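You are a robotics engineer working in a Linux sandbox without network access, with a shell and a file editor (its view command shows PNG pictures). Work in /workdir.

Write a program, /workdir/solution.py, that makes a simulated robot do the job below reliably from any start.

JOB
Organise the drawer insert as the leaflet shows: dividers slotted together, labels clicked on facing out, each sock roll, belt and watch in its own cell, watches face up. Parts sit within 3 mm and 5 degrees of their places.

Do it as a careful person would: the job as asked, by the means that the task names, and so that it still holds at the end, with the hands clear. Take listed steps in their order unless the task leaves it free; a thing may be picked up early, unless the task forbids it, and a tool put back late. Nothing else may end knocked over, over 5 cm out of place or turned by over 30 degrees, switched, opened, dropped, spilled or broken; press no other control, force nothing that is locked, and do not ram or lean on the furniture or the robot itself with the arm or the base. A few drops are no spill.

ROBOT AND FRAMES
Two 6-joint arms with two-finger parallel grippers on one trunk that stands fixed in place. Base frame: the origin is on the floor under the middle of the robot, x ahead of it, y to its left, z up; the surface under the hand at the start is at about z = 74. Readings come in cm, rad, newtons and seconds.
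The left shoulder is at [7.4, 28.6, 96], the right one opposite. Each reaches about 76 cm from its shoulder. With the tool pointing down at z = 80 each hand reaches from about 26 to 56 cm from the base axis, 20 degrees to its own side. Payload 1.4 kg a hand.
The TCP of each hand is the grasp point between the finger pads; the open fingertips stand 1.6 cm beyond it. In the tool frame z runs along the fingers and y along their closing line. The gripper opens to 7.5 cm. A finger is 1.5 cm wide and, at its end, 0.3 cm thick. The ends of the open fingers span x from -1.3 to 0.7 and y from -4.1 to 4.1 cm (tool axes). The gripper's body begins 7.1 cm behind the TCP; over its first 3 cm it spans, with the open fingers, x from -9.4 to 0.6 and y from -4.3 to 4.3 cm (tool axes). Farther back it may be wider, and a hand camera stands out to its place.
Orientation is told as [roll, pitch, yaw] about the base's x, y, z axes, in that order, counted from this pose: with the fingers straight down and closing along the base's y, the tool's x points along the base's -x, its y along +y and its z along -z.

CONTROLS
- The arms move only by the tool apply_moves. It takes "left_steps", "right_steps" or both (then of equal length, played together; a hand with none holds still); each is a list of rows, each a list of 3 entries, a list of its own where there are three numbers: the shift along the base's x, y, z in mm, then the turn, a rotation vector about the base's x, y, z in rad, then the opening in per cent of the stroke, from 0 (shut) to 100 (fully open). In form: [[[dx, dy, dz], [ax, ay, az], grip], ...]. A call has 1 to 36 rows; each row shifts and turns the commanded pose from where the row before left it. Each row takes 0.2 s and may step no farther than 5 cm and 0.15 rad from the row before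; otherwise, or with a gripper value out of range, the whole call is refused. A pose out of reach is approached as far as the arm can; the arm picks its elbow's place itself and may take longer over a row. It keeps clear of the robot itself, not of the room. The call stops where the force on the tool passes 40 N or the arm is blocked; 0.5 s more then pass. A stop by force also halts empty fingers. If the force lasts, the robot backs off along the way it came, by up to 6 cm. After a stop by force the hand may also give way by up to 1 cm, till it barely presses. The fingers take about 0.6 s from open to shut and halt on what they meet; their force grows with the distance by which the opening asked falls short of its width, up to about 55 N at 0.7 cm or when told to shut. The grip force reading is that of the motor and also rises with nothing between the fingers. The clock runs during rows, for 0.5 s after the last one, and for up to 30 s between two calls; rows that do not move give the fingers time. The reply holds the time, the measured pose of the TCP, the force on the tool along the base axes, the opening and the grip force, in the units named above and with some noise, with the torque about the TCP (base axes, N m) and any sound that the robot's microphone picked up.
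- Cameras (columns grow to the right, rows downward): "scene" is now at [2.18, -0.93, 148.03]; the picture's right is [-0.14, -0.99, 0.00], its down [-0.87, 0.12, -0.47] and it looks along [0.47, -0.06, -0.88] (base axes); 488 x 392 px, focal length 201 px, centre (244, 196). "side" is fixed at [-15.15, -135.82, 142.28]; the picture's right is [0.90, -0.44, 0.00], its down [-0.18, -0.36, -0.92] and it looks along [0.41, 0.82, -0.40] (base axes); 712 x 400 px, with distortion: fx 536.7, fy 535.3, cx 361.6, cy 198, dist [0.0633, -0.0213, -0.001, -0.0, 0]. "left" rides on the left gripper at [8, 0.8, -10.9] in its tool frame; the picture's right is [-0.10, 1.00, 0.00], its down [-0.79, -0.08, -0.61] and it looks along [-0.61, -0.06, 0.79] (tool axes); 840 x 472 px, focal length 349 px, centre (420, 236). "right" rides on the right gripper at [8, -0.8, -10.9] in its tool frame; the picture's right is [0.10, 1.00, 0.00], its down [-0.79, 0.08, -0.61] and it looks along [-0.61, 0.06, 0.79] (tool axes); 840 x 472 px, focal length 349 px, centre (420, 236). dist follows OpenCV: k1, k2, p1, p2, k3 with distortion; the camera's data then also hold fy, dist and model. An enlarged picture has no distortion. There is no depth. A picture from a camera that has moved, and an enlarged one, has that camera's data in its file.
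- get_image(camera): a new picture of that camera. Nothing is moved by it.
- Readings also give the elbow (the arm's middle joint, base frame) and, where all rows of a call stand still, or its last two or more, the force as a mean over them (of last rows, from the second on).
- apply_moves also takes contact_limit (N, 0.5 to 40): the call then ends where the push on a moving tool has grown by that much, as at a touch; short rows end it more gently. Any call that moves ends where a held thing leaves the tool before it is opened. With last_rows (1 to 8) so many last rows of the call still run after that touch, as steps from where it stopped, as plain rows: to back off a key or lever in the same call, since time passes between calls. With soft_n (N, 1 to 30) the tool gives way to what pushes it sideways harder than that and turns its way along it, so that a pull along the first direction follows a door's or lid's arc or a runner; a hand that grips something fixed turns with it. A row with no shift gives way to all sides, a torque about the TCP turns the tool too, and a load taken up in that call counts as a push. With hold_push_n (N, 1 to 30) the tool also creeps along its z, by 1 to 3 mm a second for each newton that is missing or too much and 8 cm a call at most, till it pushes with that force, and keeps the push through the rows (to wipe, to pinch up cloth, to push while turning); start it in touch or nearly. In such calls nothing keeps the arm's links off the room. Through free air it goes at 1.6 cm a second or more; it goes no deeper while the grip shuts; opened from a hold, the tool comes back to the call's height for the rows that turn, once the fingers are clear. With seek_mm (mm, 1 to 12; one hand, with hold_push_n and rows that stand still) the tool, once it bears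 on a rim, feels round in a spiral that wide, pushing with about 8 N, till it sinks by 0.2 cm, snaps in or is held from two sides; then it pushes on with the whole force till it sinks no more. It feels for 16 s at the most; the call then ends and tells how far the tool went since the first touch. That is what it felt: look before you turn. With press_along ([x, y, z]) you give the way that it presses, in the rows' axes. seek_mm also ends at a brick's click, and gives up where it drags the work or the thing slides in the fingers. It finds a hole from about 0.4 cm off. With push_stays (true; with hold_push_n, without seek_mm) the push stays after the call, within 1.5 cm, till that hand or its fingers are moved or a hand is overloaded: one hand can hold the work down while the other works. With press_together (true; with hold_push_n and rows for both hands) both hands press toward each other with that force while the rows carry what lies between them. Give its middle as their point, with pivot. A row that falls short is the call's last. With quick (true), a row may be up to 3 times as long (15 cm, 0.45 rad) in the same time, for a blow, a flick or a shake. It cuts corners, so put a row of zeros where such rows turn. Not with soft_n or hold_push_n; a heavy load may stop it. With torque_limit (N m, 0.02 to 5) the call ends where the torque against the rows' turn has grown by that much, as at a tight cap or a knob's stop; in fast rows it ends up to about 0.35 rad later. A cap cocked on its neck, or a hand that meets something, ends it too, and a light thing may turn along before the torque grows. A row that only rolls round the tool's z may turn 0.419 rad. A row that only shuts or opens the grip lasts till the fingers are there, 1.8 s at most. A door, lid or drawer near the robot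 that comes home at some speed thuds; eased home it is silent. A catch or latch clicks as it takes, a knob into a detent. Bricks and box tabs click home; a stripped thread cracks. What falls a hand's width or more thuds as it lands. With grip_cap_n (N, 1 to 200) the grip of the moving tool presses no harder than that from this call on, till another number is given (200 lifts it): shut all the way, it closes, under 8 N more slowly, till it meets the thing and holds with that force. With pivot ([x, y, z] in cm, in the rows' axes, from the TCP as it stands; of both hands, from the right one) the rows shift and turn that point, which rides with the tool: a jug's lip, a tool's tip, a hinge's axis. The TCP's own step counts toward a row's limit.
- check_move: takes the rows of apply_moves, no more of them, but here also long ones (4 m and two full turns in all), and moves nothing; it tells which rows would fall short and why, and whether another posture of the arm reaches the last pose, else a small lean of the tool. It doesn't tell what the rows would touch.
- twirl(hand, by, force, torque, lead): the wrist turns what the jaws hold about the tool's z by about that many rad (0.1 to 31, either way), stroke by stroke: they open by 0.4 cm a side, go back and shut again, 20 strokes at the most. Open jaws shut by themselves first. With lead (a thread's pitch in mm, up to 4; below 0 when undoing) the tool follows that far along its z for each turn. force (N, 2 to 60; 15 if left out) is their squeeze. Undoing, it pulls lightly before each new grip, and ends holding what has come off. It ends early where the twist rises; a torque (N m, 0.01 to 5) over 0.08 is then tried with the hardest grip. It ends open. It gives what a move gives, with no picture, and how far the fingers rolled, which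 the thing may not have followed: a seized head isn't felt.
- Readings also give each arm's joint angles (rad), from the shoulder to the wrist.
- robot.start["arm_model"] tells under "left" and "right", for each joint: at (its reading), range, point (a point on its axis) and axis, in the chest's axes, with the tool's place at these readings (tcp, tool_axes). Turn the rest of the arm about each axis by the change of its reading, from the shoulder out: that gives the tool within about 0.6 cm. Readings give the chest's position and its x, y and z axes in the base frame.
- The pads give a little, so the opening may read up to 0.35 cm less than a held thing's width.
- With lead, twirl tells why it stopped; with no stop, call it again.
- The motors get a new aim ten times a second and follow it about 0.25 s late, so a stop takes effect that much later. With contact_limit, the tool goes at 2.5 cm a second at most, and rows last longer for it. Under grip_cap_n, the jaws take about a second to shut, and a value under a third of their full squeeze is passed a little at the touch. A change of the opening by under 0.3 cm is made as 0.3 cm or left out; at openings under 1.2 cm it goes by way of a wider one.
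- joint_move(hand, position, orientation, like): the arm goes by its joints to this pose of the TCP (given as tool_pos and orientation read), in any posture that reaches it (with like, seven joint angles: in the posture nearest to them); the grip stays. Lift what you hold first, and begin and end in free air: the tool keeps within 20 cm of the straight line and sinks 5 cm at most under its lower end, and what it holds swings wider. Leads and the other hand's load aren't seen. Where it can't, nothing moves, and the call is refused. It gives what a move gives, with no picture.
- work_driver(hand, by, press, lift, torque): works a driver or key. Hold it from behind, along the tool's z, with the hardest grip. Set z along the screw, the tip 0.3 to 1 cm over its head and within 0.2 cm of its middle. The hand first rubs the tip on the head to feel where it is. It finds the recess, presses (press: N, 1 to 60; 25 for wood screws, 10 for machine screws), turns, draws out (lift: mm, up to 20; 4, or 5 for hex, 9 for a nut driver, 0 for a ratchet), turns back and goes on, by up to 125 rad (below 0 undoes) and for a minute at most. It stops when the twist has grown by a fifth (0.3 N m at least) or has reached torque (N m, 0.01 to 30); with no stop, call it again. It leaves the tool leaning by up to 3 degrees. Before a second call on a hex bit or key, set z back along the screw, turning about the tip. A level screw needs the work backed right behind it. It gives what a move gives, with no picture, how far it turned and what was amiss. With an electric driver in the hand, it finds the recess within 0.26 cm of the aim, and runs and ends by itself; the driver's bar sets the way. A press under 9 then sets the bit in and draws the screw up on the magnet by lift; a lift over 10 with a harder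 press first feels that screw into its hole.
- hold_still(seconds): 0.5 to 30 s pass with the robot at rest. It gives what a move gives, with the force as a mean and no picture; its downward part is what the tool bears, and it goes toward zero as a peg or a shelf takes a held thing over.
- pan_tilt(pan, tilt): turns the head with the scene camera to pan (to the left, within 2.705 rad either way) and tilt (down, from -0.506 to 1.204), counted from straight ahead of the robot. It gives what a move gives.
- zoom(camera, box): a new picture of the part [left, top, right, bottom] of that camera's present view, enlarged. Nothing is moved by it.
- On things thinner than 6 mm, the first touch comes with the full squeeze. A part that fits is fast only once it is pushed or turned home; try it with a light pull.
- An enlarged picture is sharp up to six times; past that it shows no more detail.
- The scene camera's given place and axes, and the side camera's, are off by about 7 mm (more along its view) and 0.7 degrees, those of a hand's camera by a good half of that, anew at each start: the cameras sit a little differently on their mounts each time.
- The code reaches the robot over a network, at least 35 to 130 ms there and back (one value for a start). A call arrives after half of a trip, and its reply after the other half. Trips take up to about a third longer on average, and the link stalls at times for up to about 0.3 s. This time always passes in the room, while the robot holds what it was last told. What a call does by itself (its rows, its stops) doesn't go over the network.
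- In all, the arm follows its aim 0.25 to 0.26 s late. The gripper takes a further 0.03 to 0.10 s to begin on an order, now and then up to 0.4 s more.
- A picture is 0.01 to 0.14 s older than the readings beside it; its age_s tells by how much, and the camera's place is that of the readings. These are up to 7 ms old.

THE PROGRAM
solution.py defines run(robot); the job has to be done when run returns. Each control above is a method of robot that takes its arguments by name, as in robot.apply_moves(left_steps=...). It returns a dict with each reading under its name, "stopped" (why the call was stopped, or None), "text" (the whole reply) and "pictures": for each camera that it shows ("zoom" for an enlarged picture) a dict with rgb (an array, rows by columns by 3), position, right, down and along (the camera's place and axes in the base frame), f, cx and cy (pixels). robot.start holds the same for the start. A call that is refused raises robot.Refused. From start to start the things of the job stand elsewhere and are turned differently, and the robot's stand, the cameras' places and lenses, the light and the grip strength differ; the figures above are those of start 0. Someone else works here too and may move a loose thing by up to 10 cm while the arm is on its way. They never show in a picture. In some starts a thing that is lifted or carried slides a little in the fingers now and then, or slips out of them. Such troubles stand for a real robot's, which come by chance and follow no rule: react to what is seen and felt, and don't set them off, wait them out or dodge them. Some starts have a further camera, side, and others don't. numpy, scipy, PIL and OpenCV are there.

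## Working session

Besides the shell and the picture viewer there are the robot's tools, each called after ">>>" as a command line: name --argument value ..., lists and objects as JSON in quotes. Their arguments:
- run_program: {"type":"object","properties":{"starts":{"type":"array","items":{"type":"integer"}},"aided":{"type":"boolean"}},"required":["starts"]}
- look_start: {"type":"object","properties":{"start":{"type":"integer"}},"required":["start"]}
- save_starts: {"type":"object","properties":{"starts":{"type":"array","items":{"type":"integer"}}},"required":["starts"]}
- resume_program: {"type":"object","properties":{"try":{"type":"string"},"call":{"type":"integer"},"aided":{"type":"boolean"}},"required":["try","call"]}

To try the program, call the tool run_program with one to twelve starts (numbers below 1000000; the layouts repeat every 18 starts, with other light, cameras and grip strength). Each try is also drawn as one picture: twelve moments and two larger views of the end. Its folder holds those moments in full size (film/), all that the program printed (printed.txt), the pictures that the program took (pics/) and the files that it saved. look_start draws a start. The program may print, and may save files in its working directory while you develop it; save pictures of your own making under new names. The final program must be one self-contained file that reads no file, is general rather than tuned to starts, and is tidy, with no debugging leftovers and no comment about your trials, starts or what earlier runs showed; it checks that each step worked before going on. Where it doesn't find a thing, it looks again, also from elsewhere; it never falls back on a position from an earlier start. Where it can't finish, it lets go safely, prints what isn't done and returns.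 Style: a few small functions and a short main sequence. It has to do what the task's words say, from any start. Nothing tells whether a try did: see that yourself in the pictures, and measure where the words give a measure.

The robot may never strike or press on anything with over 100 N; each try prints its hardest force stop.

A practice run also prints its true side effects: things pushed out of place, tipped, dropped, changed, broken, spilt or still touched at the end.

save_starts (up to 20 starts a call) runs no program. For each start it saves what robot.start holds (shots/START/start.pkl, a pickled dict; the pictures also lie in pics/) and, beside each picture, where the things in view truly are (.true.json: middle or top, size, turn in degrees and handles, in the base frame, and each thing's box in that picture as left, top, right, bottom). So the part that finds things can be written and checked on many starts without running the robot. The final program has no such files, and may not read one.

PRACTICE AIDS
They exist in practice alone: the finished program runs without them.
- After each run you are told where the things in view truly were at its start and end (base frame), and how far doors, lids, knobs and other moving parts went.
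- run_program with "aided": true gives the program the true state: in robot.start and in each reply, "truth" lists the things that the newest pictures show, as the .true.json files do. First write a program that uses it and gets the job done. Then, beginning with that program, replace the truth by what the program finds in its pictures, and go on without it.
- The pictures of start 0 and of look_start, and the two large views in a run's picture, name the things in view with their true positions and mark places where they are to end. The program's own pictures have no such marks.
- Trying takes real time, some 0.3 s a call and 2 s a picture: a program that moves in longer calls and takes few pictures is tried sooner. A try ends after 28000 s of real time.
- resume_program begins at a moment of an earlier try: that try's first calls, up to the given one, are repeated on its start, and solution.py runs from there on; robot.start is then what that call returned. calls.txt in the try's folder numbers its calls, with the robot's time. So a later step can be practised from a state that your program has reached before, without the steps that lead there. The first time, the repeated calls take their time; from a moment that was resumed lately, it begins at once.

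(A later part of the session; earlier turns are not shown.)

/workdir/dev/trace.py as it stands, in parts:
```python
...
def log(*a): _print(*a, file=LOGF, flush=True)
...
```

```bash
cd /workdir; cat > dev/lg.sh <<'E'
#!/bin/bash
# usage: lg.sh run from-pattern to-pattern  (compact log without looks and tables)
sed -n "/$2/,/$3/p" /workdir/runs/$1*/log.txt | grep -vE "^look|^ \[|ITEM TABLE|^checkpoint|^TROUBLE" | sed -E 's/array\(//g; s/\]\)/]/g; s/ +/ /g; s/\[ /[/g; s/ \]/]/g; s/(-?)0\.( |,|\])/0\2/g; s/np.float64//g' | cut -c1-${4:-200}
E
chmod +x dev/lg.sh; dev/lg.sh 023_start22 "^kit" "checkpoint yellow" 170
```

```text
kit 0.813915360166328
mount right 0.9894736842105263 [7.58 -0.78 -10.7] 7
mount left 0.9894736842105263 [7.95 0.83 -11.15] 8
MOVE back long divider 44 left 0.4 from [2. 20.5 2.] [yaw -0 lean 10] to [4. 0 2.8] [yaw -90 lean 10] slot_divider t 130.3
 measure back long divider (0.68, [-0.15, -0.02, 0.03], [-0.1, 0.4, 0.1]) (0.59, [-0.16, -0.02, 0.03], [-0.1, 0.4, 0.1])
 picked 63 width 0.31 of 0.4 force 56.3 [-0.09 0 -0.08]
 measure back long divider (0.74, [-0.04, -0.11, -0.01], [-0.1, 0.1, 0.1]) (0.65, [-0.04, -0.12, -0.01], [-0.2, 0.1, 0.1])
 slotted [-0.05 -0.01 0.83 -0.05 0.02 0.8]
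 measure back long divider (0.64, [-0.04, -0.01, 0.03], [-0.1, 0.1, 0]) (0.43, [-0.05, -0.01, -0.54], [0, 0, 0])
MOVE front long divider 87 left 0.4 from [2. 24.3 2.] [yaw -0 lean 10] to [-4. 0 2.8] [yaw -90 lean 10] slot_divider t 197.1
 measure front long divider (0.69, [-0.1 , -0.02, 0.06], [0 , 0.4, 0.1]) (0.58, [-0.09, -0.02, 0.06], [0 , 0.4, 0.1])
 picked 96 width 0.29 of 0.4 force 56.5 [0.02 0.03 0]
 measure front long divider (0.77, [-0.03, -0.11, 0.02], [-0.6, 0.2, 0]) (0.67, [-0.03, -0.11, 0.01], [-0.5, 0.2, 0])
 slotted [-0.02 -0.04 0.87 -0.02 -0.04 0.82]
 measure front long divider (0.59, [0.03, 0.02, -0.15], [0.1, 0 , 0.1]) (0.54, [-0.01, 0 , -0.07], [-1.3, 0.2, -0.4])
MOVE right short divider 121 left 0.4 from [2. 28.1 2.] [yaw -0 lean 10] to [0 -7.5 2.8] [yaw -0 lean 10] slot_divider t 248.4
 measure right short divider (0.85, [-0.1 , -0.06, 0.16], [-0.1, 0.2, 0.1])
 picked 129 width 0.29 of 0.4 force 56.1 [-0.09 0 0.02]
 measure right short divider (0.67, [0.15, 0.01, -0.07], [0.1, -0.1, -0.1]) (0.57, [0.15, 0.01, -0.07], [0.1, -0.1, -0.1])
 slotted [-0.03 0.05 0.78 -0.03 0.04 0.76]
 measure right short divider (0.49, [0 , 0.02, 0.04], [0, 0, 0]) (0.38, [0 , 0.01, 0.04], [0, 0, 0])
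MOVE middle short divider 152 left 0.4 from [2. 31.9 2.] [yaw -0 lean 10] to [0 0 2.8] [yaw -0 lean 10] slot_divider t 294.9
 measure middle short divider (0.86, [-0.08, -0.05, 0.16], [0 , 0.2, 0.2])
 picked 168 width 0.31 of 0.4 force 55.7 [0 0.05 -0.02]
 measure middle short divider (0.65, [0.08, 0.03, -0.08], [0.2, 0 , 0]) (0.55, [0.08, 0.03, -0.08], [0.2, 0 , 0])
 slotted [0.08 -0.01 0.93 0.08 -0.01 0.87]
 measure middle short divider (0.6, [-0.12, -0.01, 0.05], [-0.1, 0 , -0.1]) (0.5, [-0.12, -0.01, 0.05], [-0.1, 0 , -0.1])
MOVE left short divider 189 left 0.4 from [2. 35.7 2.] [yaw -0 lean 10] to [0 7.5 2.8] [yaw -0 lean 10] slot_divider t 348.5
 measure left short divider (0.75, [-0.07, -0.04, 0.16], [-0.1, 0.3, 0.3]) (0.64, [0.24, -0.04, 0.16], [0 , 0.3, 0.2])
 picked 199 width 0.32 of 0.4 force 56.1 [-0.08 -0.02 -0.09]
 measure left short divider (0.62, [0.11, 0.01, 0.03], [-0.1, -0.3, 0]) (0.53, [0.11, 0.01, 0.03], [-0.1, -0.3, 0])
 slotted [0.04 -0.02 0.95 0.04 -0.01 0.9]
 measure left short divider (0.6, [-0.02, -0.03, 0.09], [0 , 0.1, 0.1]) (0.5, [-0.02, -0.03, 0.09], [0 , 0.1, 0.1])
 leads pink label [(11, [11., 45.]), (4, [5., -22.]), (2, [-3., -22.]), (3, [108., -55.]), (4, [103., -53.])]
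 fit_label [(0.33, 0.7), (0.02, 0.45), (0.02, 0.45)]
 located pink label 0.7 ([11.08, 44.74, 0.71], [-0.01, 0.26, 0.97], [0.31, -0.92, 0.25])
MOVE pink label 240 left 4.4 from [11.08 44.74 0.71] [yaw -72 lean -31] to [-8.3 15.5 6.7] [yaw -90 lean 45] hang_label t 450.5
 confirm 0.8 [0.01 0.02 -0.02] [0.17 0.37 0.06]
 picked 257 width 4.28 of 4.4 force 55.8 [0.03 0.11 0.38]
 measure pink label (0.77, [-0.09, -0.06, -0.05], [-0.5, 0.6, -0.5]) (0.68, [-0.09, -0.06, -0.05], [-0.5, 0.6, -0.5])
 straddle [-0.15 0.06 -0.04] [-0.31 0.45 0.07]
 fit_label [(-0.1, 0.33), (0.41, 0.83), (0.04, 0.48), (0.47, 0.83)]
 located pink label 0.83 ([-8.4 , 15.54, 6.01], [0 , 1. , -0.01], [0.01, 0.01, 1.])
MOVE pink label 285 left 1.68 from [-8.4 15.54 6.01] [yaw 0 lean -1] to [-12.5 7.5 6.] [yaw -90 lean -0] click_label t 537.0
 confirm 0.95 [0 0 0.06] [0.39 0.12 -0.28]
 picked 294 width 1.61 of 1.68 force 56.2 [0.03 0.01 0.01]
 measure pink label (0.68, [-0.04, -0.09, 0], [-0.3, 0.4, -0.1]) (0.33, [-0.02, 0.37, 0.35], [-13. , 0.4, 0.1])
 straddle [0.03 0.08 -0.09] [0.29 0.24 -0.28]
 press 5 [0 0.01 0.13] [-0.16 0.18 -0.31] [-1.7, 1.1, 6.7] 
# 305 apply_moves ['snap']
 press 11 [-0.09 -0.04 -0.05] [0.03 0.31 -0.3] [-0.6, 1.1, 12.6] snap
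 leads green label [(12, [-15., 31.])]
 fit_label [(0.48, 0.8), (0.14, 0.46), (0.13, 0.47)]
 located green label 0.8 ([-14.1 , 30.41, 0.9], [0 , -0.01, 1.], [0.54, -0.84, 0])
MOVE green label 324 left 4.4 from [-14.1 30.41 0.9] [yaw -57 lean -30] to [0 15.5 6.7] [yaw -90 lean 60] hang_label t 630.5
 confirm 0.85 [0.02 -0.02 0.01] [-0.23 0.14 0.26]
 picked 330 width 4.3 of 4.4 force 56.3 [-0.03 0.02 0.09]
 measure green label (0.71, [0.03, -0.06, 0.02], [-0.1, 0.3, 0.2]) (0.32, [0.05, 0.91, 0.27], [-22.7, -0.2, 0.3])
 straddle [-0.03 0.1 -0.01] [-0.37 0.17 0.27]
 fit_label [(0.34, 0.79), (0.16, 0.61), (-0.26, 0.19), (0.4, 0.79)]
 located green label 0.79 ([-0.05, 15.52, 6.], [0 , 1. , -0.02], [0.01, 0.02, 1.])
MOVE green label 353 left 1.68 from [-0.05 15.52 6.] [yaw -0 lean -1] to [-12.5 -3.75 6.] [yaw -90 lean -0] click_label t 691.1
 confirm 0.87 [0.05 -0.02 -0.09] [-0.04 0.98 -0.22]
 picked 360 width 1.62 of 1.68 force 56.2 [0.01 -0.02 -0.06]
 measure green label (0.52, [0 , 0.06, 0.03], [0.6, -0.8, 0.4]) (0.33, [0.01, 1.49, -0.42], [-1.3, 0 , 0.3])
 straddle [0.09 0.13 0.05] [0.19 0.32 0.44]
 press 5 [0.01 -0.02 0.01] [-0.19 0.41 0.23] [0.5, -0.4, 6.3] 
# 372 apply_moves ['snap']
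 press 11 [-0.05 0 -0.22] [-0.24 0.41 0.22] [0.6, -1.4, 10.3] snap
 leads yellow label [(6, [16., 42.]), (2, [16., -27.])]
 fit_label [(-0.15, 0.36), (-0.13, 0.38), (0.13, 0.64)]
 located yellow label 0.64 ([17.64, 42.65, 0.88], [0, 0, 1.], [0.99, -0.15, 0])
MOVE yellow label 390 left 4.4 from [17.64 42.65 0.88] [yaw -9 lean 30] to [2. 28. 1.02] [yaw 90 lean 5] set_down t 778.8
 confirm 0.54 [0.02 -0.03 -0.06] [0.06 -0.8 0.3]
 picked 398 width 4.33 of 4.4 force 56.6 [-0.05 -0.09 -0.02]
 measure yellow label (0.58, [-0.07, -0.2 , 0.2], [1.4, 0.3, 0.2]) (0.48, [-0.05, -0.19, 0.2], [1.5, 0.4, 0.3])
 set down [0.13 0 0.13] [-0.01 -0.11 -0.09]
 fit_label [(0.43, 0.87), (0.17, 0.6), (-0.01, 0.43), (0.49, 0.87)]
 located yellow label 0.87 ([2.12, 27.6 , 0.87], [0 , 0.01, 1.], [0.01, 1. , -0.01])
MOVE yellow label 418 left 4.4 from [2.12 27.6 0.87] [yaw -91 lean 31] to [-8.3 15.5 6.7] [yaw 90 lean -60] hang_label t 838.3
 confirm 1.0 [0 -0.02 0] [-1.45 0.16 -0.04]
 picked 425 width 4.31 of 4.4 force 56.0 [0.06 0.03 0.03]
 measure yellow label (0.86, [0.01, 0.07, 0.04], [-1.3, 0.1, 0.5])
 straddle [-0.08 0.11 0.05] [-0.33 0.26 -0.08]
 fit_label [(-0.23, 0.26), (-0.1, 0.41), (-0.28, 0.23), (0.28, 0.71)]
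 located yellow label 0.71 ([-8.42, 15.48, 5.97], [0 , 1. , -0.03], [0.02, 0.03, 1.])
MOVE yellow label 450 left 1.68 from [-8.42 15.48 5.97] [yaw 0 lean 7] to [-12.5 -11.25 6.] [yaw -90 lean 7] click_label t 906.5
 confirm 0.87 [-0.02 0.05 0.06] [0.58 0.09 0.08]
 picked 457 width 1.62 of 1.68 force 55.8 [-0.03 -0.06 0.01]
 measure yellow label (0.66, [0.01, -0.01, -0.05], [-0.7, -0.7, 1.]) (0.54, [0.02, -0.01, -0.05], [-0.8, -0.7, 0.9])
 straddle [0.08 0.13 0.09] [0.34 0.37 0.27]
 press 5 [0.04 0.1 0.01] [0.23 0.49 0.16] [-1.7, 3.3, 6.4] 
 press 11 [-0.02 0.08 -0.09] [0.29 0.55 0.04] [0.3, -0.5, 11.8] 
# 477 apply_moves ['snap']
 press 17 [-0.13 0.06 -0.28] [0.29 0.54 -0.04] [2.5, -2.7, 18.1] snap
```

```bash
cd /workdir && ls src dev runs | head -120 && wc -l src/* && cat dev/trace.py dev/lg.sh dev/build.sh dev/x6.py
```

```text
dev:
base0.py
build.sh
c1.py
c2.py
c3.py
cal22.pkl
cal8.py
ck.py
e1.py
e2.py
e3.py
e4.py
e5.py
env.py
fit8.pkl
fit8b.pkl
fit8c.pkl
g.pkl
g1.py
g2.py
g3.py
g4.py
g5.py
g6.py
g7.py
items3.pkl
items3b.pkl
k.pkl
k1.py
k2.py
k3.py
k4.py
k5.py
k6.py
kin.py
lab.py
labT.pkl
labfit.py
lg.sh
lib.py
m0.png
m1.png
m1.py
m10.py
m11.py
m2.png
m2.py
m3.py
m4.py
m5.py
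m6.py
m7.py
m8.py
m9.py
mock.py
models0.py
mont.py
s1.py
s2.py
s3.py
s4.py
s5.py
s6.py
s7.py
sceneT.pkl
sceneT8.pkl
sceneX.pkl
scn.py
show.py
t.png
t1.py
t2.png
tile.py
trace.py
truth.py
v1.py
v2.py
v3.py
v8.pkl
vis.py
vis2.py
x1.py
x2.py
x3.py
x4.py
x5.py
x6.py
x7.py
x8.py
x9.py
z8.pkl

runs:
002_start5
003_start5
004_start0
004_start1
004_start2
004_start3
004_start4
004_start5
004_start6
004_start7
004_start8
005_start10
005_start11
005_start12
005_start13
005_start14
005_start15
005_start16
005_start17
005_start9
006_start8
007_start8
008_start8
009_start8
010_start8
011_start8
  134 src/a_head.py
  136 src/b_models.py
  193 src/c_vision.py
  154 src/c_vision2.py
  123 src/d_arm.py
  172 src/e_motion.py
  184 src/f_bench.py
  195 src/g_carry.py
   76 src/h_dividers.py
  110 src/i_labels.py
   94 src/j_items.py
   36 src/z_main.py
 1607 total


# ---- dev only
import pickle, time, traceback, io
np.set_printoptions(precision=2, suppress=True, linewidth=170)
LOGF = open('log.txt', 'w')
_print = print
def log(*a): _print(*a, file=LOGF, flush=True)
def print(*a): _print(*a); log('PRINT', SPY[0].n, *a)
def describe(T):
    R = T[:3, :3]; return '[yaw %.0f lean %.0f]' % (np.arctan2(-R[0, 1], R[1, 1]) / DEG, np.sign(-R[2, 0]) * np.arccos(min(1, -R[2, 2])) / DEG)
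SPY = []
class Spy:
    def __init__(s, robot): s._r, s.start, s.Refused, s.n, s.calls = robot, robot.start, robot.Refused, 0, []; SPY.append(s)
    def __getattr__(s, name):
        f = getattr(s._r, name)
        def g(**kw):
            r = f(**kw); s.n += 1
            extra = [str(v)[:200] for k, v in r.items() if ('reach' in k or k in ('stopped', 'heard')) and v]
            if extra: log('#', s.n, name, extra)
            s.calls.append((s.n, name, kw, {k: v for k, v in r.items() if k != 'pictures'}))
            return r
        return g
VIEWS = []
def keep(b, tag, view, things=None):
    if not hasattr(view, 'jpg'): view.jpg = cv2.imencode('.jpg', view.image.clip(0, 255).astype(np.uint8), [1, 90])[1]
    VIEWS.append((SPY[0].n, tag, view.T.copy(), view.f, view.centre, view.jpg, [(t.name, t.T.copy()) for t in (things or [])],
                  [(t.T.copy(), [c for c, _ in t.shape.solids]) for t in view.cover]))
_look = Bench.look
def look(s, arm, *a, **k):
    T = arm.T; t = time.process_time(); v = _look(s, arm, *a, **k)
    log('look', s.robot.n, arm.side, 'share %.2f' % v.share, 'at', arm.T[:3, 3], 'moved', gap(T, arm.T)[:3], gap(T, arm.T)[3:] / DEG, 't %.1f' % (time.process_time() - t))
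    keep(s, 'look', v, s.things(s.kit, UNSEEN)); return v
Bench.look = look
class _P(pickle.Pickler):
    def persistent_id(s, o):
        if isinstance(o, Spy): return ('R',)
        if isinstance(o, type) and globals().get(o.__name__) is o: return ('G', o.__name__)
        if isinstance(o, (Shape, Thing)):
            for k, v in globals().items():
                if v is o and k.isupper(): return ('G', k)
                if isinstance(v, dict) and k.isupper():
                    for kk, vv in v.items():
                        if vv[0] is o: return ('D', k, kk)
        if isinstance(o, np.ndarray) and o.size > 100000: return ('N',)
def checkpoint(b, name):
    for a in b.arms: a.reply = {k: v for k, v in a.reply.items() if k != 'pictures'}
    f = io.BytesIO(); _P(f).dump(b)
    open('ck_%d_%s.pkl' % (b.robot.n, name), 'wb').write(f.getvalue()); log('checkpoint', name, b.robot.n); dump(b.robot)
def restore(robot, path):
    class U(pickle.Unpickler):
        def persistent_load(s, p): return robot if p[0] == 'R' else None if p[0] == 'N' else globals()[p[1]] if p[0] == 'G' else globals()[p[1]][p[2]][0]
    robot.n = int(path.split('/')[-1].split('_')[1])
    return U(open(path, 'rb')).load()
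def dump(spy): pickle.dump(spy.calls, open('calls.pkl', 'wb')); pickle.dump(VIEWS, open('views.pkl', 'wb'))
def traced(body):
    def run(robot):
        spy = Spy(robot)
        try: body(spy)
        except Exception: _print(traceback.format_exc()[-1000:]); log(traceback.format_exc())
        dump(spy)
    return run
#!/bin/bash
# usage: lg.sh run from-pattern to-pattern  (compact log without looks and tables)
sed -n "/$2/,/$3/p" /workdir/runs/$1*/log.txt | grep -vE "^look|^ \[|ITEM TABLE|^checkpoint|^TROUBLE" | sed -E 's/array\(//g; s/\]\)/]/g; s/ +/ /g; s/\[ /[/g; s/ \]/]/g; s/(-?)0\.( |,|\])/0\2/g; s/np.float64//g' | cut -c1-${4:-200}
#!/bin/bash
# usage: dev/build.sh experiment.py
cd /workdir
( for f in src/[a-z]_*.py; do cat $f; echo; echo; done; [ -n "$1" ] && cat dev/trace.py "$@" ) > solution.py
python -c "import ast;ast.parse(open('solution.py').read())"
run = traced(run)
```

```bash
cd /workdir && cat src/a_head.py src/b_models.py
```

```text
"""Organises the drawer insert: dividers, labels, socks, belts and watches, as its leaflet shows.

Lengths are in cm. The world frame has its origin in the middle of the insert's underside, x toward
the insert's back wall, y to the left and z up. Things are modelled as unions of convex solids and
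found by fitting these models to pictures; the same fits calibrate both arms while they work.
"""
import contextlib
import functools
import itertools
from collections import namedtuple

import cv2
import numpy as np
from scipy.optimize import least_squares, linear_sum_assignment
from scipy.spatial import ConvexHull
from scipy.spatial.transform import Rotation

DEG = np.pi / 180
RNG = np.random.default_rng(0)


class Trouble(Exception):
    """A step did not work out."""


# ---------------------------------------------------------------- geometry

def rx(a):
    c, s = np.cos(a), np.sin(a)
    return np.array([[1, 0, 0], [0, c, -s], [0, s, c]])


def ry(a):
    c, s = np.cos(a), np.sin(a)
    return np.array([[c, 0, s], [0, 1, 0], [-s, 0, c]])


def rz(a):
    c, s = np.cos(a), np.sin(a)
    return np.array([[c, -s, 0], [s, c, 0], [0, 0, 1]])


def frame(R=np.eye(3), p=(0, 0, 0)):
    T = np.eye(4)
    T[:3, :3], T[:3, 3] = R, p
    return T


def shift(x=0.0, y=0.0, z=0.0):
    return frame(p=(x, y, z))


def inv(T):
    return frame(T[:3, :3].T, -T[:3, :3].T @ T[:3, 3])


def apply(T, points):
    return np.asarray(points, float) @ T[:3, :3].T + T[:3, 3]


def nudge(T, x, centre=None):
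    """T shifted by x[:3] and turned by the rotation vector x[3:] about a centre (or its origin)."""
    centre = T[:3, 3] if centre is None else centre
    R = cv2.Rodrigues(np.array(x[3:], float))[0]
    return frame(R @ T[:3, :3], R @ (T[:3, 3] - centre) + centre + x[:3])


def gap(A, B):
    """The shift and the turn that nudge A onto B."""
    return np.r_[B[:3, 3] - A[:3, 3], Rotation.from_matrix(B[:3, :3] @ A[:3, :3].T).as_rotvec()]


def norm(v):
    return np.linalg.norm(v, axis=-1)


def spread(shifts, turns, axes=np.eye(3)):
    """The uncertainty of a pose, from standard deviations (cm, degrees) along the given axes."""
    return np.kron(np.eye(2), axes) * np.r_[np.ones(3) * shifts, np.ones(3) * turns * DEG]


def box(xs, ys, zs):
    return np.array(list(itertools.product(xs, ys, zs)), float)


def prism(outline, span, axis):
    """The corners of a flat outline drawn out along one axis."""
    return np.vstack([np.insert(np.array(outline, float), axis, s, axis=1) for s in span])


class Shape:
    """A union of convex solids, each given as (corners, rough colour)."""

    def __init__(self, solids, step=0.4):
        self.solids, faces, points, dirs, sharp = solids, [], [], [], []
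        for corners, _ in solids:
            hull = ConvexHull(corners)
            faces.append(np.unique(hull.equations.round(5) + 0.0, axis=0))
            for i, k in itertools.product(range(hull.nsimplex), range(3)):
                j = hull.neighbors[i, k]
                flatness = hull.equations[i, :3] @ hull.equations[j, :3]
                if i < j and flatness < 0.999:
                    a, b = corners[np.delete(hull.simplices[i], k)]
                    n = int(np.ceil(norm(b - a) / step))
                    points.append(a + np.outer((np.arange(n) + 0.5) / n, b - a))
                    dirs.append(np.tile((b - a) / norm(b - a), (n, 1)))
                    sharp += [flatness < 0.55] * n
        self.faces = [f.astype(np.float32) for f in faces]
        self.points, self.dirs, self.sharp = np.vstack(points), np.vstack(dirs), np.array(sharp)
        self.low = np.array([c.min(0) for c, _ in solids])
        self.high = np.array([c.max(0) for c, _ in solids])
        self.corners = np.vstack([c for c, _ in solids])


class Thing:
    """A shape at a pose in the world."""

    def __init__(self, shape, T=np.eye(4), name=''):
        self.shape, self.T, self.name = shape, T, name

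    def middle(self):
        return apply(self.T, (self.shape.low.min(0) + self.shape.high.max(0)) / 2)

    def distance(self, points, cap=2.0):
        """How far each point lies outside this thing (below 0: inside), up to cap."""
        local = apply(inv(self.T), points)
        d = np.full(len(local), cap)
        near = (self.shape.low < local.max(0) + cap) & (self.shape.high > local.min(0) - cap)
        for k in np.flatnonzero(near.all(1)):
            faces = self.shape.faces[k]
            d = np.minimum(d, (faces[:, :3] @ local.T + faces[:, 3:]).max(0))
        return d


# ---------------------------------------------------------------- the things of the job

TABLE_Z, FLOOR_Z, RIM_Z = -0.8, 0.8, 6.0
WHITE, FELT, MAT, WOOD = (242, 248, 254), (165, 165, 163), (64, 73, 89), (138, 111, 79)
BEECH, WALNUT, SHADE, BLACK = (200, 168, 122), (115, 72, 50), (90, 90, 90), (0, 0, 0)
CUSHION = (195, 186, 174)
RACK_Y, LONG_X, SHORT_Y = (20.5, 24.3, 28.1, 31.9, 35.7), (4, -4), (-7.5, 0, 7.5)


def finger(side):
    """One finger, with its inner face at y = 0: a thin blade and the wedge behind it."""
    tip = box((-0.72, 0.46), (0, 0.29 * side), (1.52,))
    waist = box((-2.93, 0.54), (0.02 * side, 0.74 * side), (-1.22,))
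    root = box((-5.9, 0.54), (0.06 * side, 2.46 * side), (-5.3,))
    return Shape([(np.vstack([tip, waist]), BLACK), (np.vstack([waist, root]), BLACK)], 0.25)


FINGERS = finger(-1), finger(1)
WRIST_PARTS = Shape([(box((-8, -0.8), (-3.6, 3.6), (-21, -8.8)), BLACK),
                     (box((-0.8, 9.8), (-2.1, 2.1), (-12.8, -9.8)), BLACK)], 0.8)
GUARD = Shape([(box((-17, 15), (-13, 13), (-30, 9)), BLACK)], 3)      # room left around an idle hand
BACKDROP = Shape([(box((-9, 3), (-9, 9), (1.6, 1.61)), WHITE)], 50)


@functools.lru_cache(None)
def palm(half):
    return Shape([(np.vstack([box((-6.2, 1.1), (-half, half), (-5.0,)),
                              box((-9.4, 1.1), (-half, half), (-6.4, -8.8))]), BLACK)], 0.8)


def hand_parts(T, width):
    """Both fingers and the palm, which the fingers' carriers widen as they open."""
    return [Thing(FINGERS[0], T @ shift(y=-width / 2)), Thing(FINGERS[1], T @ shift(y=width / 2)),
            Thing(palm(max(4.4, round(width) / 2 + 2.6)), T)]


def insert_solids():
    solids = [(box((-12.5, 12.5), (-15.5, 15.5), (0, FLOOR_Z)), FELT)]
    for s in (-1, 1):
        solids += [(box((12 * s, 13 * s), (-16, 16), (0, RIM_Z)), WHITE),
                   (box((-13, 13), (15 * s, 16 * s), (0, RIM_Z)), WHITE)]
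        for half, deep, top, colour in ((0.65, 0.6, 4.4, WHITE), (0.24, 0.61, 4.0, SHADE)):
            solids += [(box((12 * s, (12 - deep) * s), (y - half, y + half), (1, top)), colour)
                       for y in SHORT_Y]
            solids += [(box((x - half, x + half), (15 * s, (15 - deep) * s), (1, top)), colour)
                       for x in LONG_X]
    return solids


def rack_solids():
    """The mat with the blocks that hold the dividers and the stands for the labels."""
    solids = [(box((-17.5, 24), (-56, 56), (TABLE_Z - 0.01, TABLE_Z)), WOOD),
              (box((-15.05, 19), (-44.05, 44.05), (TABLE_Z, -0.01)), BEECH),
              (box((-14.72, 18.67), (-43.72, 43.72), (-0.1, 0)), MAT)]
    solids += [(box((x - 0.45, x + 0.45), (38.9, 43.5), (0, 2.4)), BEECH) for x in (-8, 2, 12)]
    for y, s, t in itertools.product(RACK_Y, (-1, 1), (-1, 1)):
        x = 2 + s * (11 if y < 26 else 8.5)
        solids.append((box((x - 0.78, x + 0.78), (y + 0.3 * t, y + 0.87 * t), (0, 1.4)), BEECH))
    return solids


KIT = Shape(insert_solids() + rack_solids())


def divider_shape(half, notches, up, colour):
    """A divider along x: a bar, and the teeth between the notches on its upper or lower side."""
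    cuts = np.r_[-half, np.ravel([(x - 0.25, x + 0.25) for x in notches]), half].reshape(-1, 2)
    return Shape([(box((-half, half), (-0.2, 0.2), (0, -2 * up)), colour)]
                 + [(box(xs, (-0.2, 0.2), (0, 2 * up)), colour) for xs in cuts])


LONG = divider_shape(14.95, SHORT_Y, 1, WALNUT)
SHORT = divider_shape(11.95, sorted(LONG_X), -1, BEECH)
BEYOND = Thing(Shape([(box((24, 60), (-70, 70), (TABLE_Z, 9)), BLACK),
                      (box((28, 60), (-70, 0), (TABLE_Z, 35)), BLACK)], 3))
UNSEEN = Thing(Shape([(box((-17, 22), (-52, -17), (0, 4.8)), BLACK)], 3))   # where the items lie about
PLATFORM = Shape([(box((-30, 15.3), (-47, 47), (78, 85.4)), (42, 43, 46))], 1.5)


def label_shape(colour):
    """A label as it sits on the front wall: the web on top, the long leg with the text outside."""
    legs = [[(0.84 * s, 0), (0.54 * s, 0), (0.54 * s, 0.45 - h), (0.74 * s, -h), (0.84 * s, -h)]
            for s, h in ((-1, 2.0), (1, 1.1))]
    return Shape([(box((-0.84, 0.84), (-2.2, 2.2), (0, 0.5)), colour)]
                 + [(prism(leg, (-2.2, 2.2), 1), colour) for leg in legs], 0.2)


def rounded(a, b, power, count=16):
    """The outline of an oval with these half axes, the squarer the higher the power."""
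    t = (np.arange(count) + 0.5) * 2 * np.pi / count
    r = (abs(np.cos(t)) ** power + abs(np.sin(t)) ** power) ** (-1 / power)
    return np.c_[a * r * np.cos(t), b * r * np.sin(t)]


def disc(radius, zs):
    return prism(rounded(radius, radius, 2), zs, 2)


def pillow(section, height, ends):
    """A body along y, made of a section scaled by k at y and at -y for each (k, y) in ends."""
    return np.vstack([prism(section * k + (0, height), (-y, y), 1) for k, y in ends])


def sock_shape(colour):
    """A sock roll on the ground, with its axis along y."""
    return Shape([(pillow(rounded(2.42, 2.38, 3.1), 2.4, ((1, 2.4), (0.88, 2.66))), colour)], 0.5)


def belt_shape(top, side):
    return Shape([(disc(2.69, (0, 2.95)), side), (disc(2.69, (2.95, 3)), top),
                  (disc(0.62, (2.9, 3.01)), np.multiply(side, 0.3))], 0.5)


def watch_shape(colour):
    """A watch on its cushion, with the strap along x."""
    section = rounded(2.12, 1.9, 3.5, 12)
    return Shape([(pillow(section, 1.9, ((1, 2.0), (0.68, 2.6))), CUSHION),
                  (pillow(section, 2.0, ((1.04, 0.48),)), colour),
                  (disc(1.78, (3.85, 4.43)), colour), (disc(1.43, (4.3, 4.45)), WHITE)], 0.5)


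LABELS = {'pink label': (label_shape((225, 138, 170)), 7.5),
          'green label': (label_shape((86, 150, 106)), -3.75),
          'yellow label': (label_shape((228, 200, 80)), -11.25)}
ITEMS = {'white sock': (sock_shape((285, 290, 297)), (8, 11.25)),
         'grey sock': (sock_shape((180, 186, 194)), (0, 11.25)),
         'black sock': (sock_shape((29, 30, 32)), (-8, 11.25)),
         'pink sock': (sock_shape((275, 57, 175)), (8, 3.75)),
         'teal sock': (sock_shape((75, 172, 159)), (0, 3.75)),
         'red sock': (sock_shape((126, 32, 43)), (-8, 3.75)),
         'black belt': (belt_shape((46, 46, 45), (24, 23, 22)), (8, -3.75)),
         'brown belt': (belt_shape((138, 92, 70), (85, 50, 34)), (0, -3.75)),
         'cream belt': (belt_shape((265, 258, 232), (170, 160, 142)), (-8, -3.75)),
         'gold watch': (watch_shape((175, 140, 62)), (8, -11.25)),
         'blue watch': (watch_shape((70, 112, 190)), (0, -11.25)),
         'red watch': (watch_shape((175, 68, 66)), (-8, -11.25))}
```

```bash
cd /workdir && cat src/c_vision.py src/c_vision2.py
```

```text
# ---------------------------------------------------------------- fitting models to pictures

class View:
    """A picture and the pose of its camera (x right, y down, z along the view)."""

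    def __init__(self, picture, T):
        self.T, self.f = T, picture['f']
        self.centre = np.array([picture['cx'], picture['cy']]) - 0.5
        self.image = cv2.GaussianBlur(picture['rgb'].astype(np.float32), (0, 0), 0.7)
        self.size = np.array(self.image.shape[1::-1])
        self.cover = []

    def pixel(self, points):
        q = (points - self.T[:3, 3]) @ self.T[:3, :3]
        return self.centre + self.f * q[..., :2] / np.maximum(q[..., 2:], 0.01)

    def ray(self, uv):
        return np.insert((uv - self.centre) / self.f, 2, 1, axis=-1) @ self.T[:3, :3].T

    def on_level(self, uv, z):
        ray = self.ray(uv)
        return self.T[:3, 3] + ray * (z - self.T[2, 3]) / ray[..., 2:]

    def shows(self, uv, margin=3):
        return ((uv > margin) & (uv < self.size - 1 - margin)).all(-1)


def camera_pose(picture):
    axes = np.column_stack([picture['right'], picture['down'], picture['along']])
    return frame(Rotation.from_matrix(axes).as_matrix(), picture['position'])


def sample(image, uv):
    """The image's values at an array of pixel positions."""
    flat = uv.reshape(-1, 2).astype(np.float32)
    grid = np.resize(flat, (len(flat) // 1024 + 1, 1024, 2))
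    out = cv2.remap(image, grid, None, cv2.INTER_LINEAR, borderMode=cv2.BORDER_REPLICATE)
    return out.reshape(grid.size // 2, -1)[:len(flat)].reshape(uv.shape[:-1] + image.shape[2:])


def cast(view, things, uv, cover=True):
    """For each pixel the depth, the expected log colour and the index of the thing it shows."""
    depth, colour, index = np.full(len(uv), np.inf), np.zeros((len(uv), 3)), np.full(len(uv), -1)
    rays = view.ray(uv)
    for i, thing in enumerate(things + view.cover * cover):
        eye = apply(inv(thing.T), view.T[:3, 3]).astype(np.float32)
        local = (rays @ thing.T[:3, :3]).T.astype(np.float32)
        for faces, (corners, paint) in zip(thing.shape.faces, thing.shape.solids):
            outline = view.pixel(apply(thing.T, corners))
            low, high = outline.min(0), outline.max(0)
            if (high < 0).any() or (low > view.size).any():
                continue
            k = np.flatnonzero((uv[:, 0] >= low[0]) & (uv[:, 0] <= high[0])
                               & (uv[:, 1] >= low[1]) & (uv[:, 1] <= high[1]))
            slope = faces[:, :3] @ local[:, k] + 1e-12
            t = -(faces[:, :3] @ eye + faces[:, 3])[:, None] / slope
            entry = np.where(slope < 0, t, -np.inf)
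            near = entry.max(0)
            hit = (near > 0) & (near < np.where(slope > 0, t, np.inf).min(0)) & (near < depth[k])
            up = faces[entry[:, hit].argmax(0), :3] @ thing.T[2, :3]
            k = k[hit]
            depth[k], index[k] = near[hit], i
            colour[k] = np.outer(0.58 + 0.42 * np.maximum(up, -0.3), paint)
    return depth, np.log(colour + 12), index


def expected_edges(view, movers, others, most=900):
    """Visible edge points of the movers, with their normals in the picture and their contrasts."""
    points = np.vstack([apply(t.T, t.shape.points) for t in movers])
    dirs = np.vstack([t.shape.dirs @ t.T[:3, :3].T for t in movers])
    sharp = np.concatenate([t.shape.sharp for t in movers])
    keep = np.flatnonzero(view.shows(view.pixel(points)))
    keep = RNG.permutation(keep)[:4 * most]
    depth = (points[keep] - view.T[:3, 3]) @ view.T[:3, 2]
    keep = keep[cast(view, movers + others, view.pixel(points[keep]))[0] > depth - 0.04]
    points, uv = points[keep], view.pixel(points[keep])
    along = view.pixel(points + 0.01 * dirs[keep]) - uv
    normal = along[:, ::-1] * [1, -1] / (norm(along)[:, None] + 1e-9)
    _, colour, index = cast(view, movers + others, np.vstack([uv + 1.2 * normal, uv - 1.2 * normal]))
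    contrast, (near, far) = colour[:len(uv)] - colour[len(uv):], index.reshape(2, -1)
    real = (sharp[keep] | (near != far)) & (near >= 0) & (far >= 0)
    keep = np.flatnonzero(real & (norm(contrast) > 0.3))[:most]
    return points[keep], normal[keep], contrast[keep] / norm(contrast[keep])[:, None]


def measure_edges(view, points, normal, contrast, reach):
    """Where the picture has such an edge within reach pixels of each point, and how clearly."""
    uv, steps = view.pixel(points), np.arange(-reach - 1.5, reach + 1.6, 0.5)
    line = uv[:, None] + steps[:, None] * normal[:, None]
    side = normal[:, None, ::-1] * [1, -1]
    profile = sum(sample(view.image, line + s * side) for s in (-1.3, 0, 1.3)) / 3
    level = cv2.blur(profile, (9, 1)) if len(uv) else profile
    slope = ((profile[:, 2:] - profile[:, :-2]) / (level.mean(1, keepdims=True) + 12)
             * contrast[:, None]).sum(2)
    peak = (slope[:, 1:-1] >= slope[:, :-2]) & (slope[:, 1:-1] > slope[:, 2:])
    score = peak * np.sqrt(slope[:, 1:-1].clip(0, 0.5)) * np.exp(-(steps[2:-2] / reach) ** 2)
    i, k = np.arange(len(uv)), score.argmax(1) + 1
    a, b, c = slope[i, k - 1], slope[i, k], slope[i, k + 1]
    offset = steps[k + 1] + 0.25 * np.clip((a - c) / np.minimum(a - 2 * b + c, -1e-6), -1, 1)
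    return uv + offset[:, None] * normal, np.clip((b - 0.025) / 0.07, 0, 1) * (score.max(1) > 0)


def pixel_rates(view, points, normal, centre):
    """How fast each point moves along its normal in the picture as its thing is nudged."""
    q = (points - view.T[:3, 3]) @ view.T[:3, :3]
    g = np.c_[normal, -(normal * q[:, :2]).sum(1) / q[:, 2]] * view.f / q[:, 2:]
    g = g @ view.T[:3, :3].T
    return np.c_[g, np.cross(points - centre, g)]


def fit(views, movers, others, doubt, centre=None):
    """Moves things as one body, within the doubt, till their edges meet those in the pictures.

    Returns the share of the expected edges that were found, and the information on the pose.
    """
    start = [t.T for t in movers]
    centre = start[0][:3, 3] if centre is None else centre
    x, share, info = np.zeros(6), 0.0, np.zeros((6, 6))
    for stage in (2.5, 1.2, 0.5, 0.0):
        seen = []
        for view in views:
            points, normal, contrast = expected_edges(view, movers, others)
            if len(points) > 5:
                blur = np.median(norm(pixel_rates(view, points, normal, centre) @ doubt))
                reach = round(np.clip(stage * blur, 2, 2 + 4 * stage))
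                seen.append((view, apply(start[0] @ inv(movers[0].T), points), normal, reach,
                             *measure_edges(view, points, normal, contrast, reach)))
        if not seen:
            break
        for _ in range(4):
            move = nudge(np.eye(4), doubt @ x, centre)
            info, pull, found = np.zeros((6, 6)), np.zeros(6), []
            for view, points, normal, reach, edge, clear in seen:
                points = apply(move, points)
                miss = ((edge - view.pixel(points)) * normal).sum(1)
                J = pixel_rates(view, points, normal, apply(move, centre))
                w = clear / (1 + (miss / (0.3 * reach)) ** 2) * min(1, 60 / len(miss)) / 0.4 ** 2
                info, pull = info + (J.T * w) @ J, pull + J.T @ (w * miss)
                found.append(clear * (abs(miss) < 1.2))
            x += np.linalg.solve(doubt.T @ info @ doubt + np.eye(6), doubt.T @ pull - x)
        share = np.concatenate(found).mean()
        for thing, T in zip(movers, start):
            thing.T = nudge(T, doubt @ x, centre)
    return share, info


def anneal(score, size, count=500, rounds=8):
    """The vector, of about unit spread, with the best score; score rates many at once."""
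    X = RNG.normal(size=(4 * count, size))
    for k in range(rounds):
        best = X[np.argsort(0.0015 * (X ** 2).sum(1) - score(X))[:count // 20]]
        a, b, c = best[RNG.integers(len(best), size=(3, count))]
        X = np.vstack([best, a + 0.5 * (b - c) + RNG.normal(size=a.shape) * 0.3 * 0.65 ** k])
    return best[0]


def match(views, movers, others, doubt, centre):
    """Moves things as one body, from far off, till their edges lie near those in the pictures."""
    for flank, part in ((9, 1.0), (4, 0.3)):
        seen = [(view, np.log(cv2.GaussianBlur(view.image, (0, 0), flank / 2) + 12),
                 *expected_edges(view, movers, others, 300 // len(views))) for view in views]
        seen = [entry for entry in seen if len(entry[2]) >= 20]
        if not seen:
            return

        def score(X):
            x, steps = X @ doubt.T * part, []
            R = Rotation.from_rotvec(x[:, 3:]).as_matrix().transpose(0, 2, 1)
            for view, image, points, normal, contrast in seen:
                uv = view.pixel((points - centre) @ R + centre + x[:, None, :3])
                step = sample(image, uv + flank / 2 * normal) - sample(image, uv - flank / 2 * normal)
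                steps.append(np.einsum('ijk,jk->ij', step, contrast))
            return np.tanh(np.hstack(steps) / 0.4).mean(1)

        x = doubt @ anneal(score, 6) * part
        for thing in movers:
            thing.T = nudge(thing.T, x, centre)


def search(view, movers, others, doubt, centre, enough=0.75, tries=4):
    """Like fit, for things that may be far from where they are thought to be."""
    start, results = [t.T for t in movers], []
    while len(results) < tries and not any(r[0] > enough for r in results):
        for thing, T in zip(movers, start):
            thing.T = T
        match([view], movers, others, doubt, centre)
        results.append((*fit([view], movers, others, doubt, centre), [t.T for t in movers]))
    share, info, poses = max(results, key=lambda r: r[0])
    for thing, T in zip(movers, poses):
        thing.T = T
    return share, info


# ---------------------------------------------------------------- finding things by their colours

def tones(colour):
    """Log brightness, log red over green and log blue over green."""
    return np.log(np.add(colour, 12.0)) @ np.array([[1, 3, 0], [1, -3, -3], [1, 0, 3]]) / 3


def mesh(xs, ys):
    return np.stack(np.meshgrid(xs, ys), -1).reshape(-1, 2).astype(float)


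def balance(view, things):
    """Gives a view its tones, in a light set by mat, table and felt, and what it would show if bare."""
    uv = mesh(*[np.arange(0, n, 4) for n in view.size])
    depth, colour, index = cast(view, things, uv)
    paint = np.exp(colour) - 12
    plain = np.min([norm(paint - c) for c in (MAT, WOOD, FELT)], 0) < 1
    image = view.image + 0.014 * (view.image - 185).clip(0) ** 2      # undoes the highlights' fading
    gain = np.median(paint[plain] / (sample(image, uv[plain]) + 1), 0) if plain.sum() > 30 else 1
    view.tones = tones(np.minimum(image * gain, 330)).astype(np.float32)
    known = np.c_[tones(paint), np.minimum(depth, 200)]
    view.known = known.reshape(-1, (view.size[0] + 3) // 4, 4).astype(np.float32)
    return view


def unlike(found, expected, shading):
    """How badly tones go with the expected ones, whose brightness is only known so well."""
    miss = found - expected
    return np.minimum((miss[..., 0] / shading) ** 2 + (miss[..., 1:] ** 2).sum(-1)
                      / (0.09 + 0.2 * norm(expected[..., 1:])) ** 2, 9)


def ground(xy):
    """The height of what a thing stands on at these places."""
    x, y = np.moveaxis(np.asarray(xy)[..., :2], -1, 0)
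    return np.where((abs(x) < 12) & (abs(y) < 15), FLOOR_Z,
                    np.where((abs(x - 2) < 17.2) & (abs(y) < 44.2), 0, TABLE_Z))


def likeness(view, shape, R, spots):
    """How much more a view looks like this shape than bare at each spot, and how much it sees of it."""
    middle = np.median(spots, 0)
    thing = Thing(shape, frame(R, middle))
    outline = view.pixel(apply(thing.T, shape.corners))
    low, high = outline.min(0), outline.max(0)
    if not view.shows(outline).any() or norm(high - low) > view.size[0]:
        return np.zeros((2, len(spots)))
    uv = mesh(*np.linspace(1.15 * low - 0.15 * high, 1.15 * high - 0.15 * low, 19).T)
    depth, colour, index = cast(view, [thing], uv, cover=False)
    inside = index == 0
    depth[~inside] = np.median(depth[inside])
    points = view.T[:3, 3] + view.ray(uv) * depth[:, None] - middle
    expected = tones(np.exp(colour[inside]) - 12)
    uv, depth = view.pixel(spots[:, None] + points), depth + ((spots - middle) @ view.T[:3, 2])[:, None]
    found, known = sample(view.tones, uv), sample(view.known, uv / 4)
    bare = np.minimum(unlike(found, known[..., :3] - (0.15, 0, 0), 0.45), 5)
    for colour in (MAT, WOOD):
        bare = np.minimum(bare, unlike(found, tones(colour) - (0.15, 0, 0), 0.45) + 2)
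    seen = (depth < known[..., 3] + 0.5) & view.shows(uv, 0)
    shading = np.where(points[inside, 2] > shape.high[:, 2].max() - 0.9, 0.22, 0.55)
    own = (bare[:, inside] - unlike(found[:, inside], expected, shading)) * seen[:, inside]
    spill = (bare[:, ~inside] - unlike(found[:, ~inside], np.median(expected, 0), 0.4)).clip(0)
    return np.array([own.sum(1) - 0.7 * (spill * seen[:, ~inside]).sum(1),
                     seen[:, inside].sum(1)]) / inside.sum()


def item_poses(views, name, xy, turns):
    """The likeness of an item at these places, which lie close together, in its best turn; and that."""
    spots = np.c_[xy, ground(xy)]
    yaws = np.arange(1 if 'belt' in name else turns) * np.pi / turns
    sums = np.array([sum(likeness(view, ITEMS[name][0], rz(yaw), spots) for view in views) for yaw in yaws])
    scores = (sums[:, 0] - 0.3) / (sums[:, 1] + 0.15)
    return scores.max(0), yaws[scores.argmax(0)]


def refine_item(views, name, xy, reach):
    """The best pose of an item within reach of a place, and its likeness."""
    for radius, turns in ((reach, 6), (reach / 3, 18)):
        spots = xy + mesh(*[np.linspace(-radius, radius, 7)] * 2)
        scores, yaws = item_poses(views, name, spots, turns)
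        best = scores.argmax()
        xy = spots[best]
    return frame(rz(yaws[best]), np.r_[xy, ground(xy)]), scores[best]


def find_items(views, names, xy):
    """Poses and likenesses of the named items among these places, no two in one place."""
    tiles = np.unique(xy // 11, axis=0, return_inverse=True)[1].ravel()
    scores, spots = np.full(len(xy), -9.0), []
    for name, k in itertools.product(names, np.unique(tiles)):
        scores[tiles == k] = np.maximum(scores[tiles == k], item_poses(views, name, xy[tiles == k], 1)[0])
    for _ in range(len(names) + 2):
        spots.append(xy[scores.argmax()])
        scores[norm(xy - spots[-1]) < 4.4] = -9
    near = mesh(*[(-0.6, 0, 0.6)] * 2)
    table = np.array([[item_poses(views, name, p + near, 2)[0].max() for p in spots] for name in names])
    poses = {}
    for i, k in np.argwhere((table > table.max(0) - 2) & (table > -2) | (table == table.max(1)[:, None])):
        poses[i, k], table[i, k] = refine_item(views, names[i], spots[k], 0.9)
    chosen = zip(*linear_sum_assignment(table, maximize=True))
    log('ITEM TABLE', names, '\n', table.round(1), '\n', np.array(spots).round().T)
    return {names[i]: (poses[i, k], table[i, k]) for i, k in chosen if (i, k) in poses}


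def label_blobs(view, name):
    """The patches of a label's colour that may be it: each one's area, place and pixels."""
    a, b = view.tones[..., 1], view.tones[..., 2]
    mask = {'pink label': (a + b > 0.25) & (a > 0.12) & (a < 1.0) & (b < 0.55) & (b > -0.03),
            'green label': (a + b < -0.3) & (a < -0.04) & (b < 0.3 * a),
            'yellow label': (b < -0.27 - 1.2 * a) & (b < -0.3) & (a > -0.08)}[name]
    mask = cv2.medianBlur(mask.astype(np.uint8), 3)
    count, index, stats, _ = cv2.connectedComponentsWithStats(cv2.dilate(mask, np.ones((3, 3))))
    blobs = []
    for k in 1 + np.argsort(-stats[1:, cv2.CC_STAT_AREA])[:8]:
        uv = np.argwhere((index == k) & (mask > 0))[:, ::-1].astype(float)
        depth = np.median(sample(view.known, uv / 4)[:, 3]) - 1
        blobs.append((len(uv) * (depth / view.f) ** 2, view.T[:3, 3] + depth * view.ray(uv.mean(0)), uv))
    return [blob for blob in blobs if 1.5 < blob[0] < 28]


def fit_label(views, name, point, others, likely):
    """The pose of the label near a point, from its outlines in these views; and how well it fits."""
    ways = rounded(1, 1, 2, 24)
    shape, seen = LABELS[name][0], []
    for view in views:
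        near = 4 * view.f / norm(point - view.T[:3, 3])
        blobs = [uv for *_, uv in label_blobs(view, name) if norm(uv.mean(0) - view.pixel(point)) < near]
        if blobs:
            seen.append((view, (np.vstack(blobs) @ ways.T).max(0) + 0.5))
    if len(seen) < 2:
        return None, 0.0
    corners = shape.corners[ConvexHull(shape.corners).vertices]

    def misses(x, T):
        points = apply(nudge(T, x), corners)
        over = np.concatenate([(view.pixel(points) @ ways.T).max(0) - far for view, far in seen])
        return np.where(over > 0, 0.6 * over, over)

    guesses = []
    for R in Rotation.create_group('O').as_matrix():
        best = least_squares(misses, np.zeros(6), loss='soft_l1', max_nfev=20, args=[frame(R, point)])
        T = nudge(frame(R, point), best.x)
        if all(norm(gap(T, other)[3:]) > 0.3 for _, other, _ in guesses):
            guesses.append((best.cost, T, spread(0.08, 2)))
    guesses, results = sorted(guesses, key=lambda g: g[0])[:3], []
    if likely is not None:
        guesses.append((0.5 * guesses[0][0], likely, spread(0.2, 3)))
    for cost, T, doubt in guesses:
        label = Thing(shape, T)
        share = fit([view for view, _ in seen], [label], others, doubt)[0]
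        results.append((share - 0.1 * np.log(cost + 10), share, label.T))
    log('   fit_label', [(round(float(a), 2), round(float(b), 2)) for a, b, _ in results])
    _, share, T = max(results, key=lambda r: r[0])
    return T, share
```

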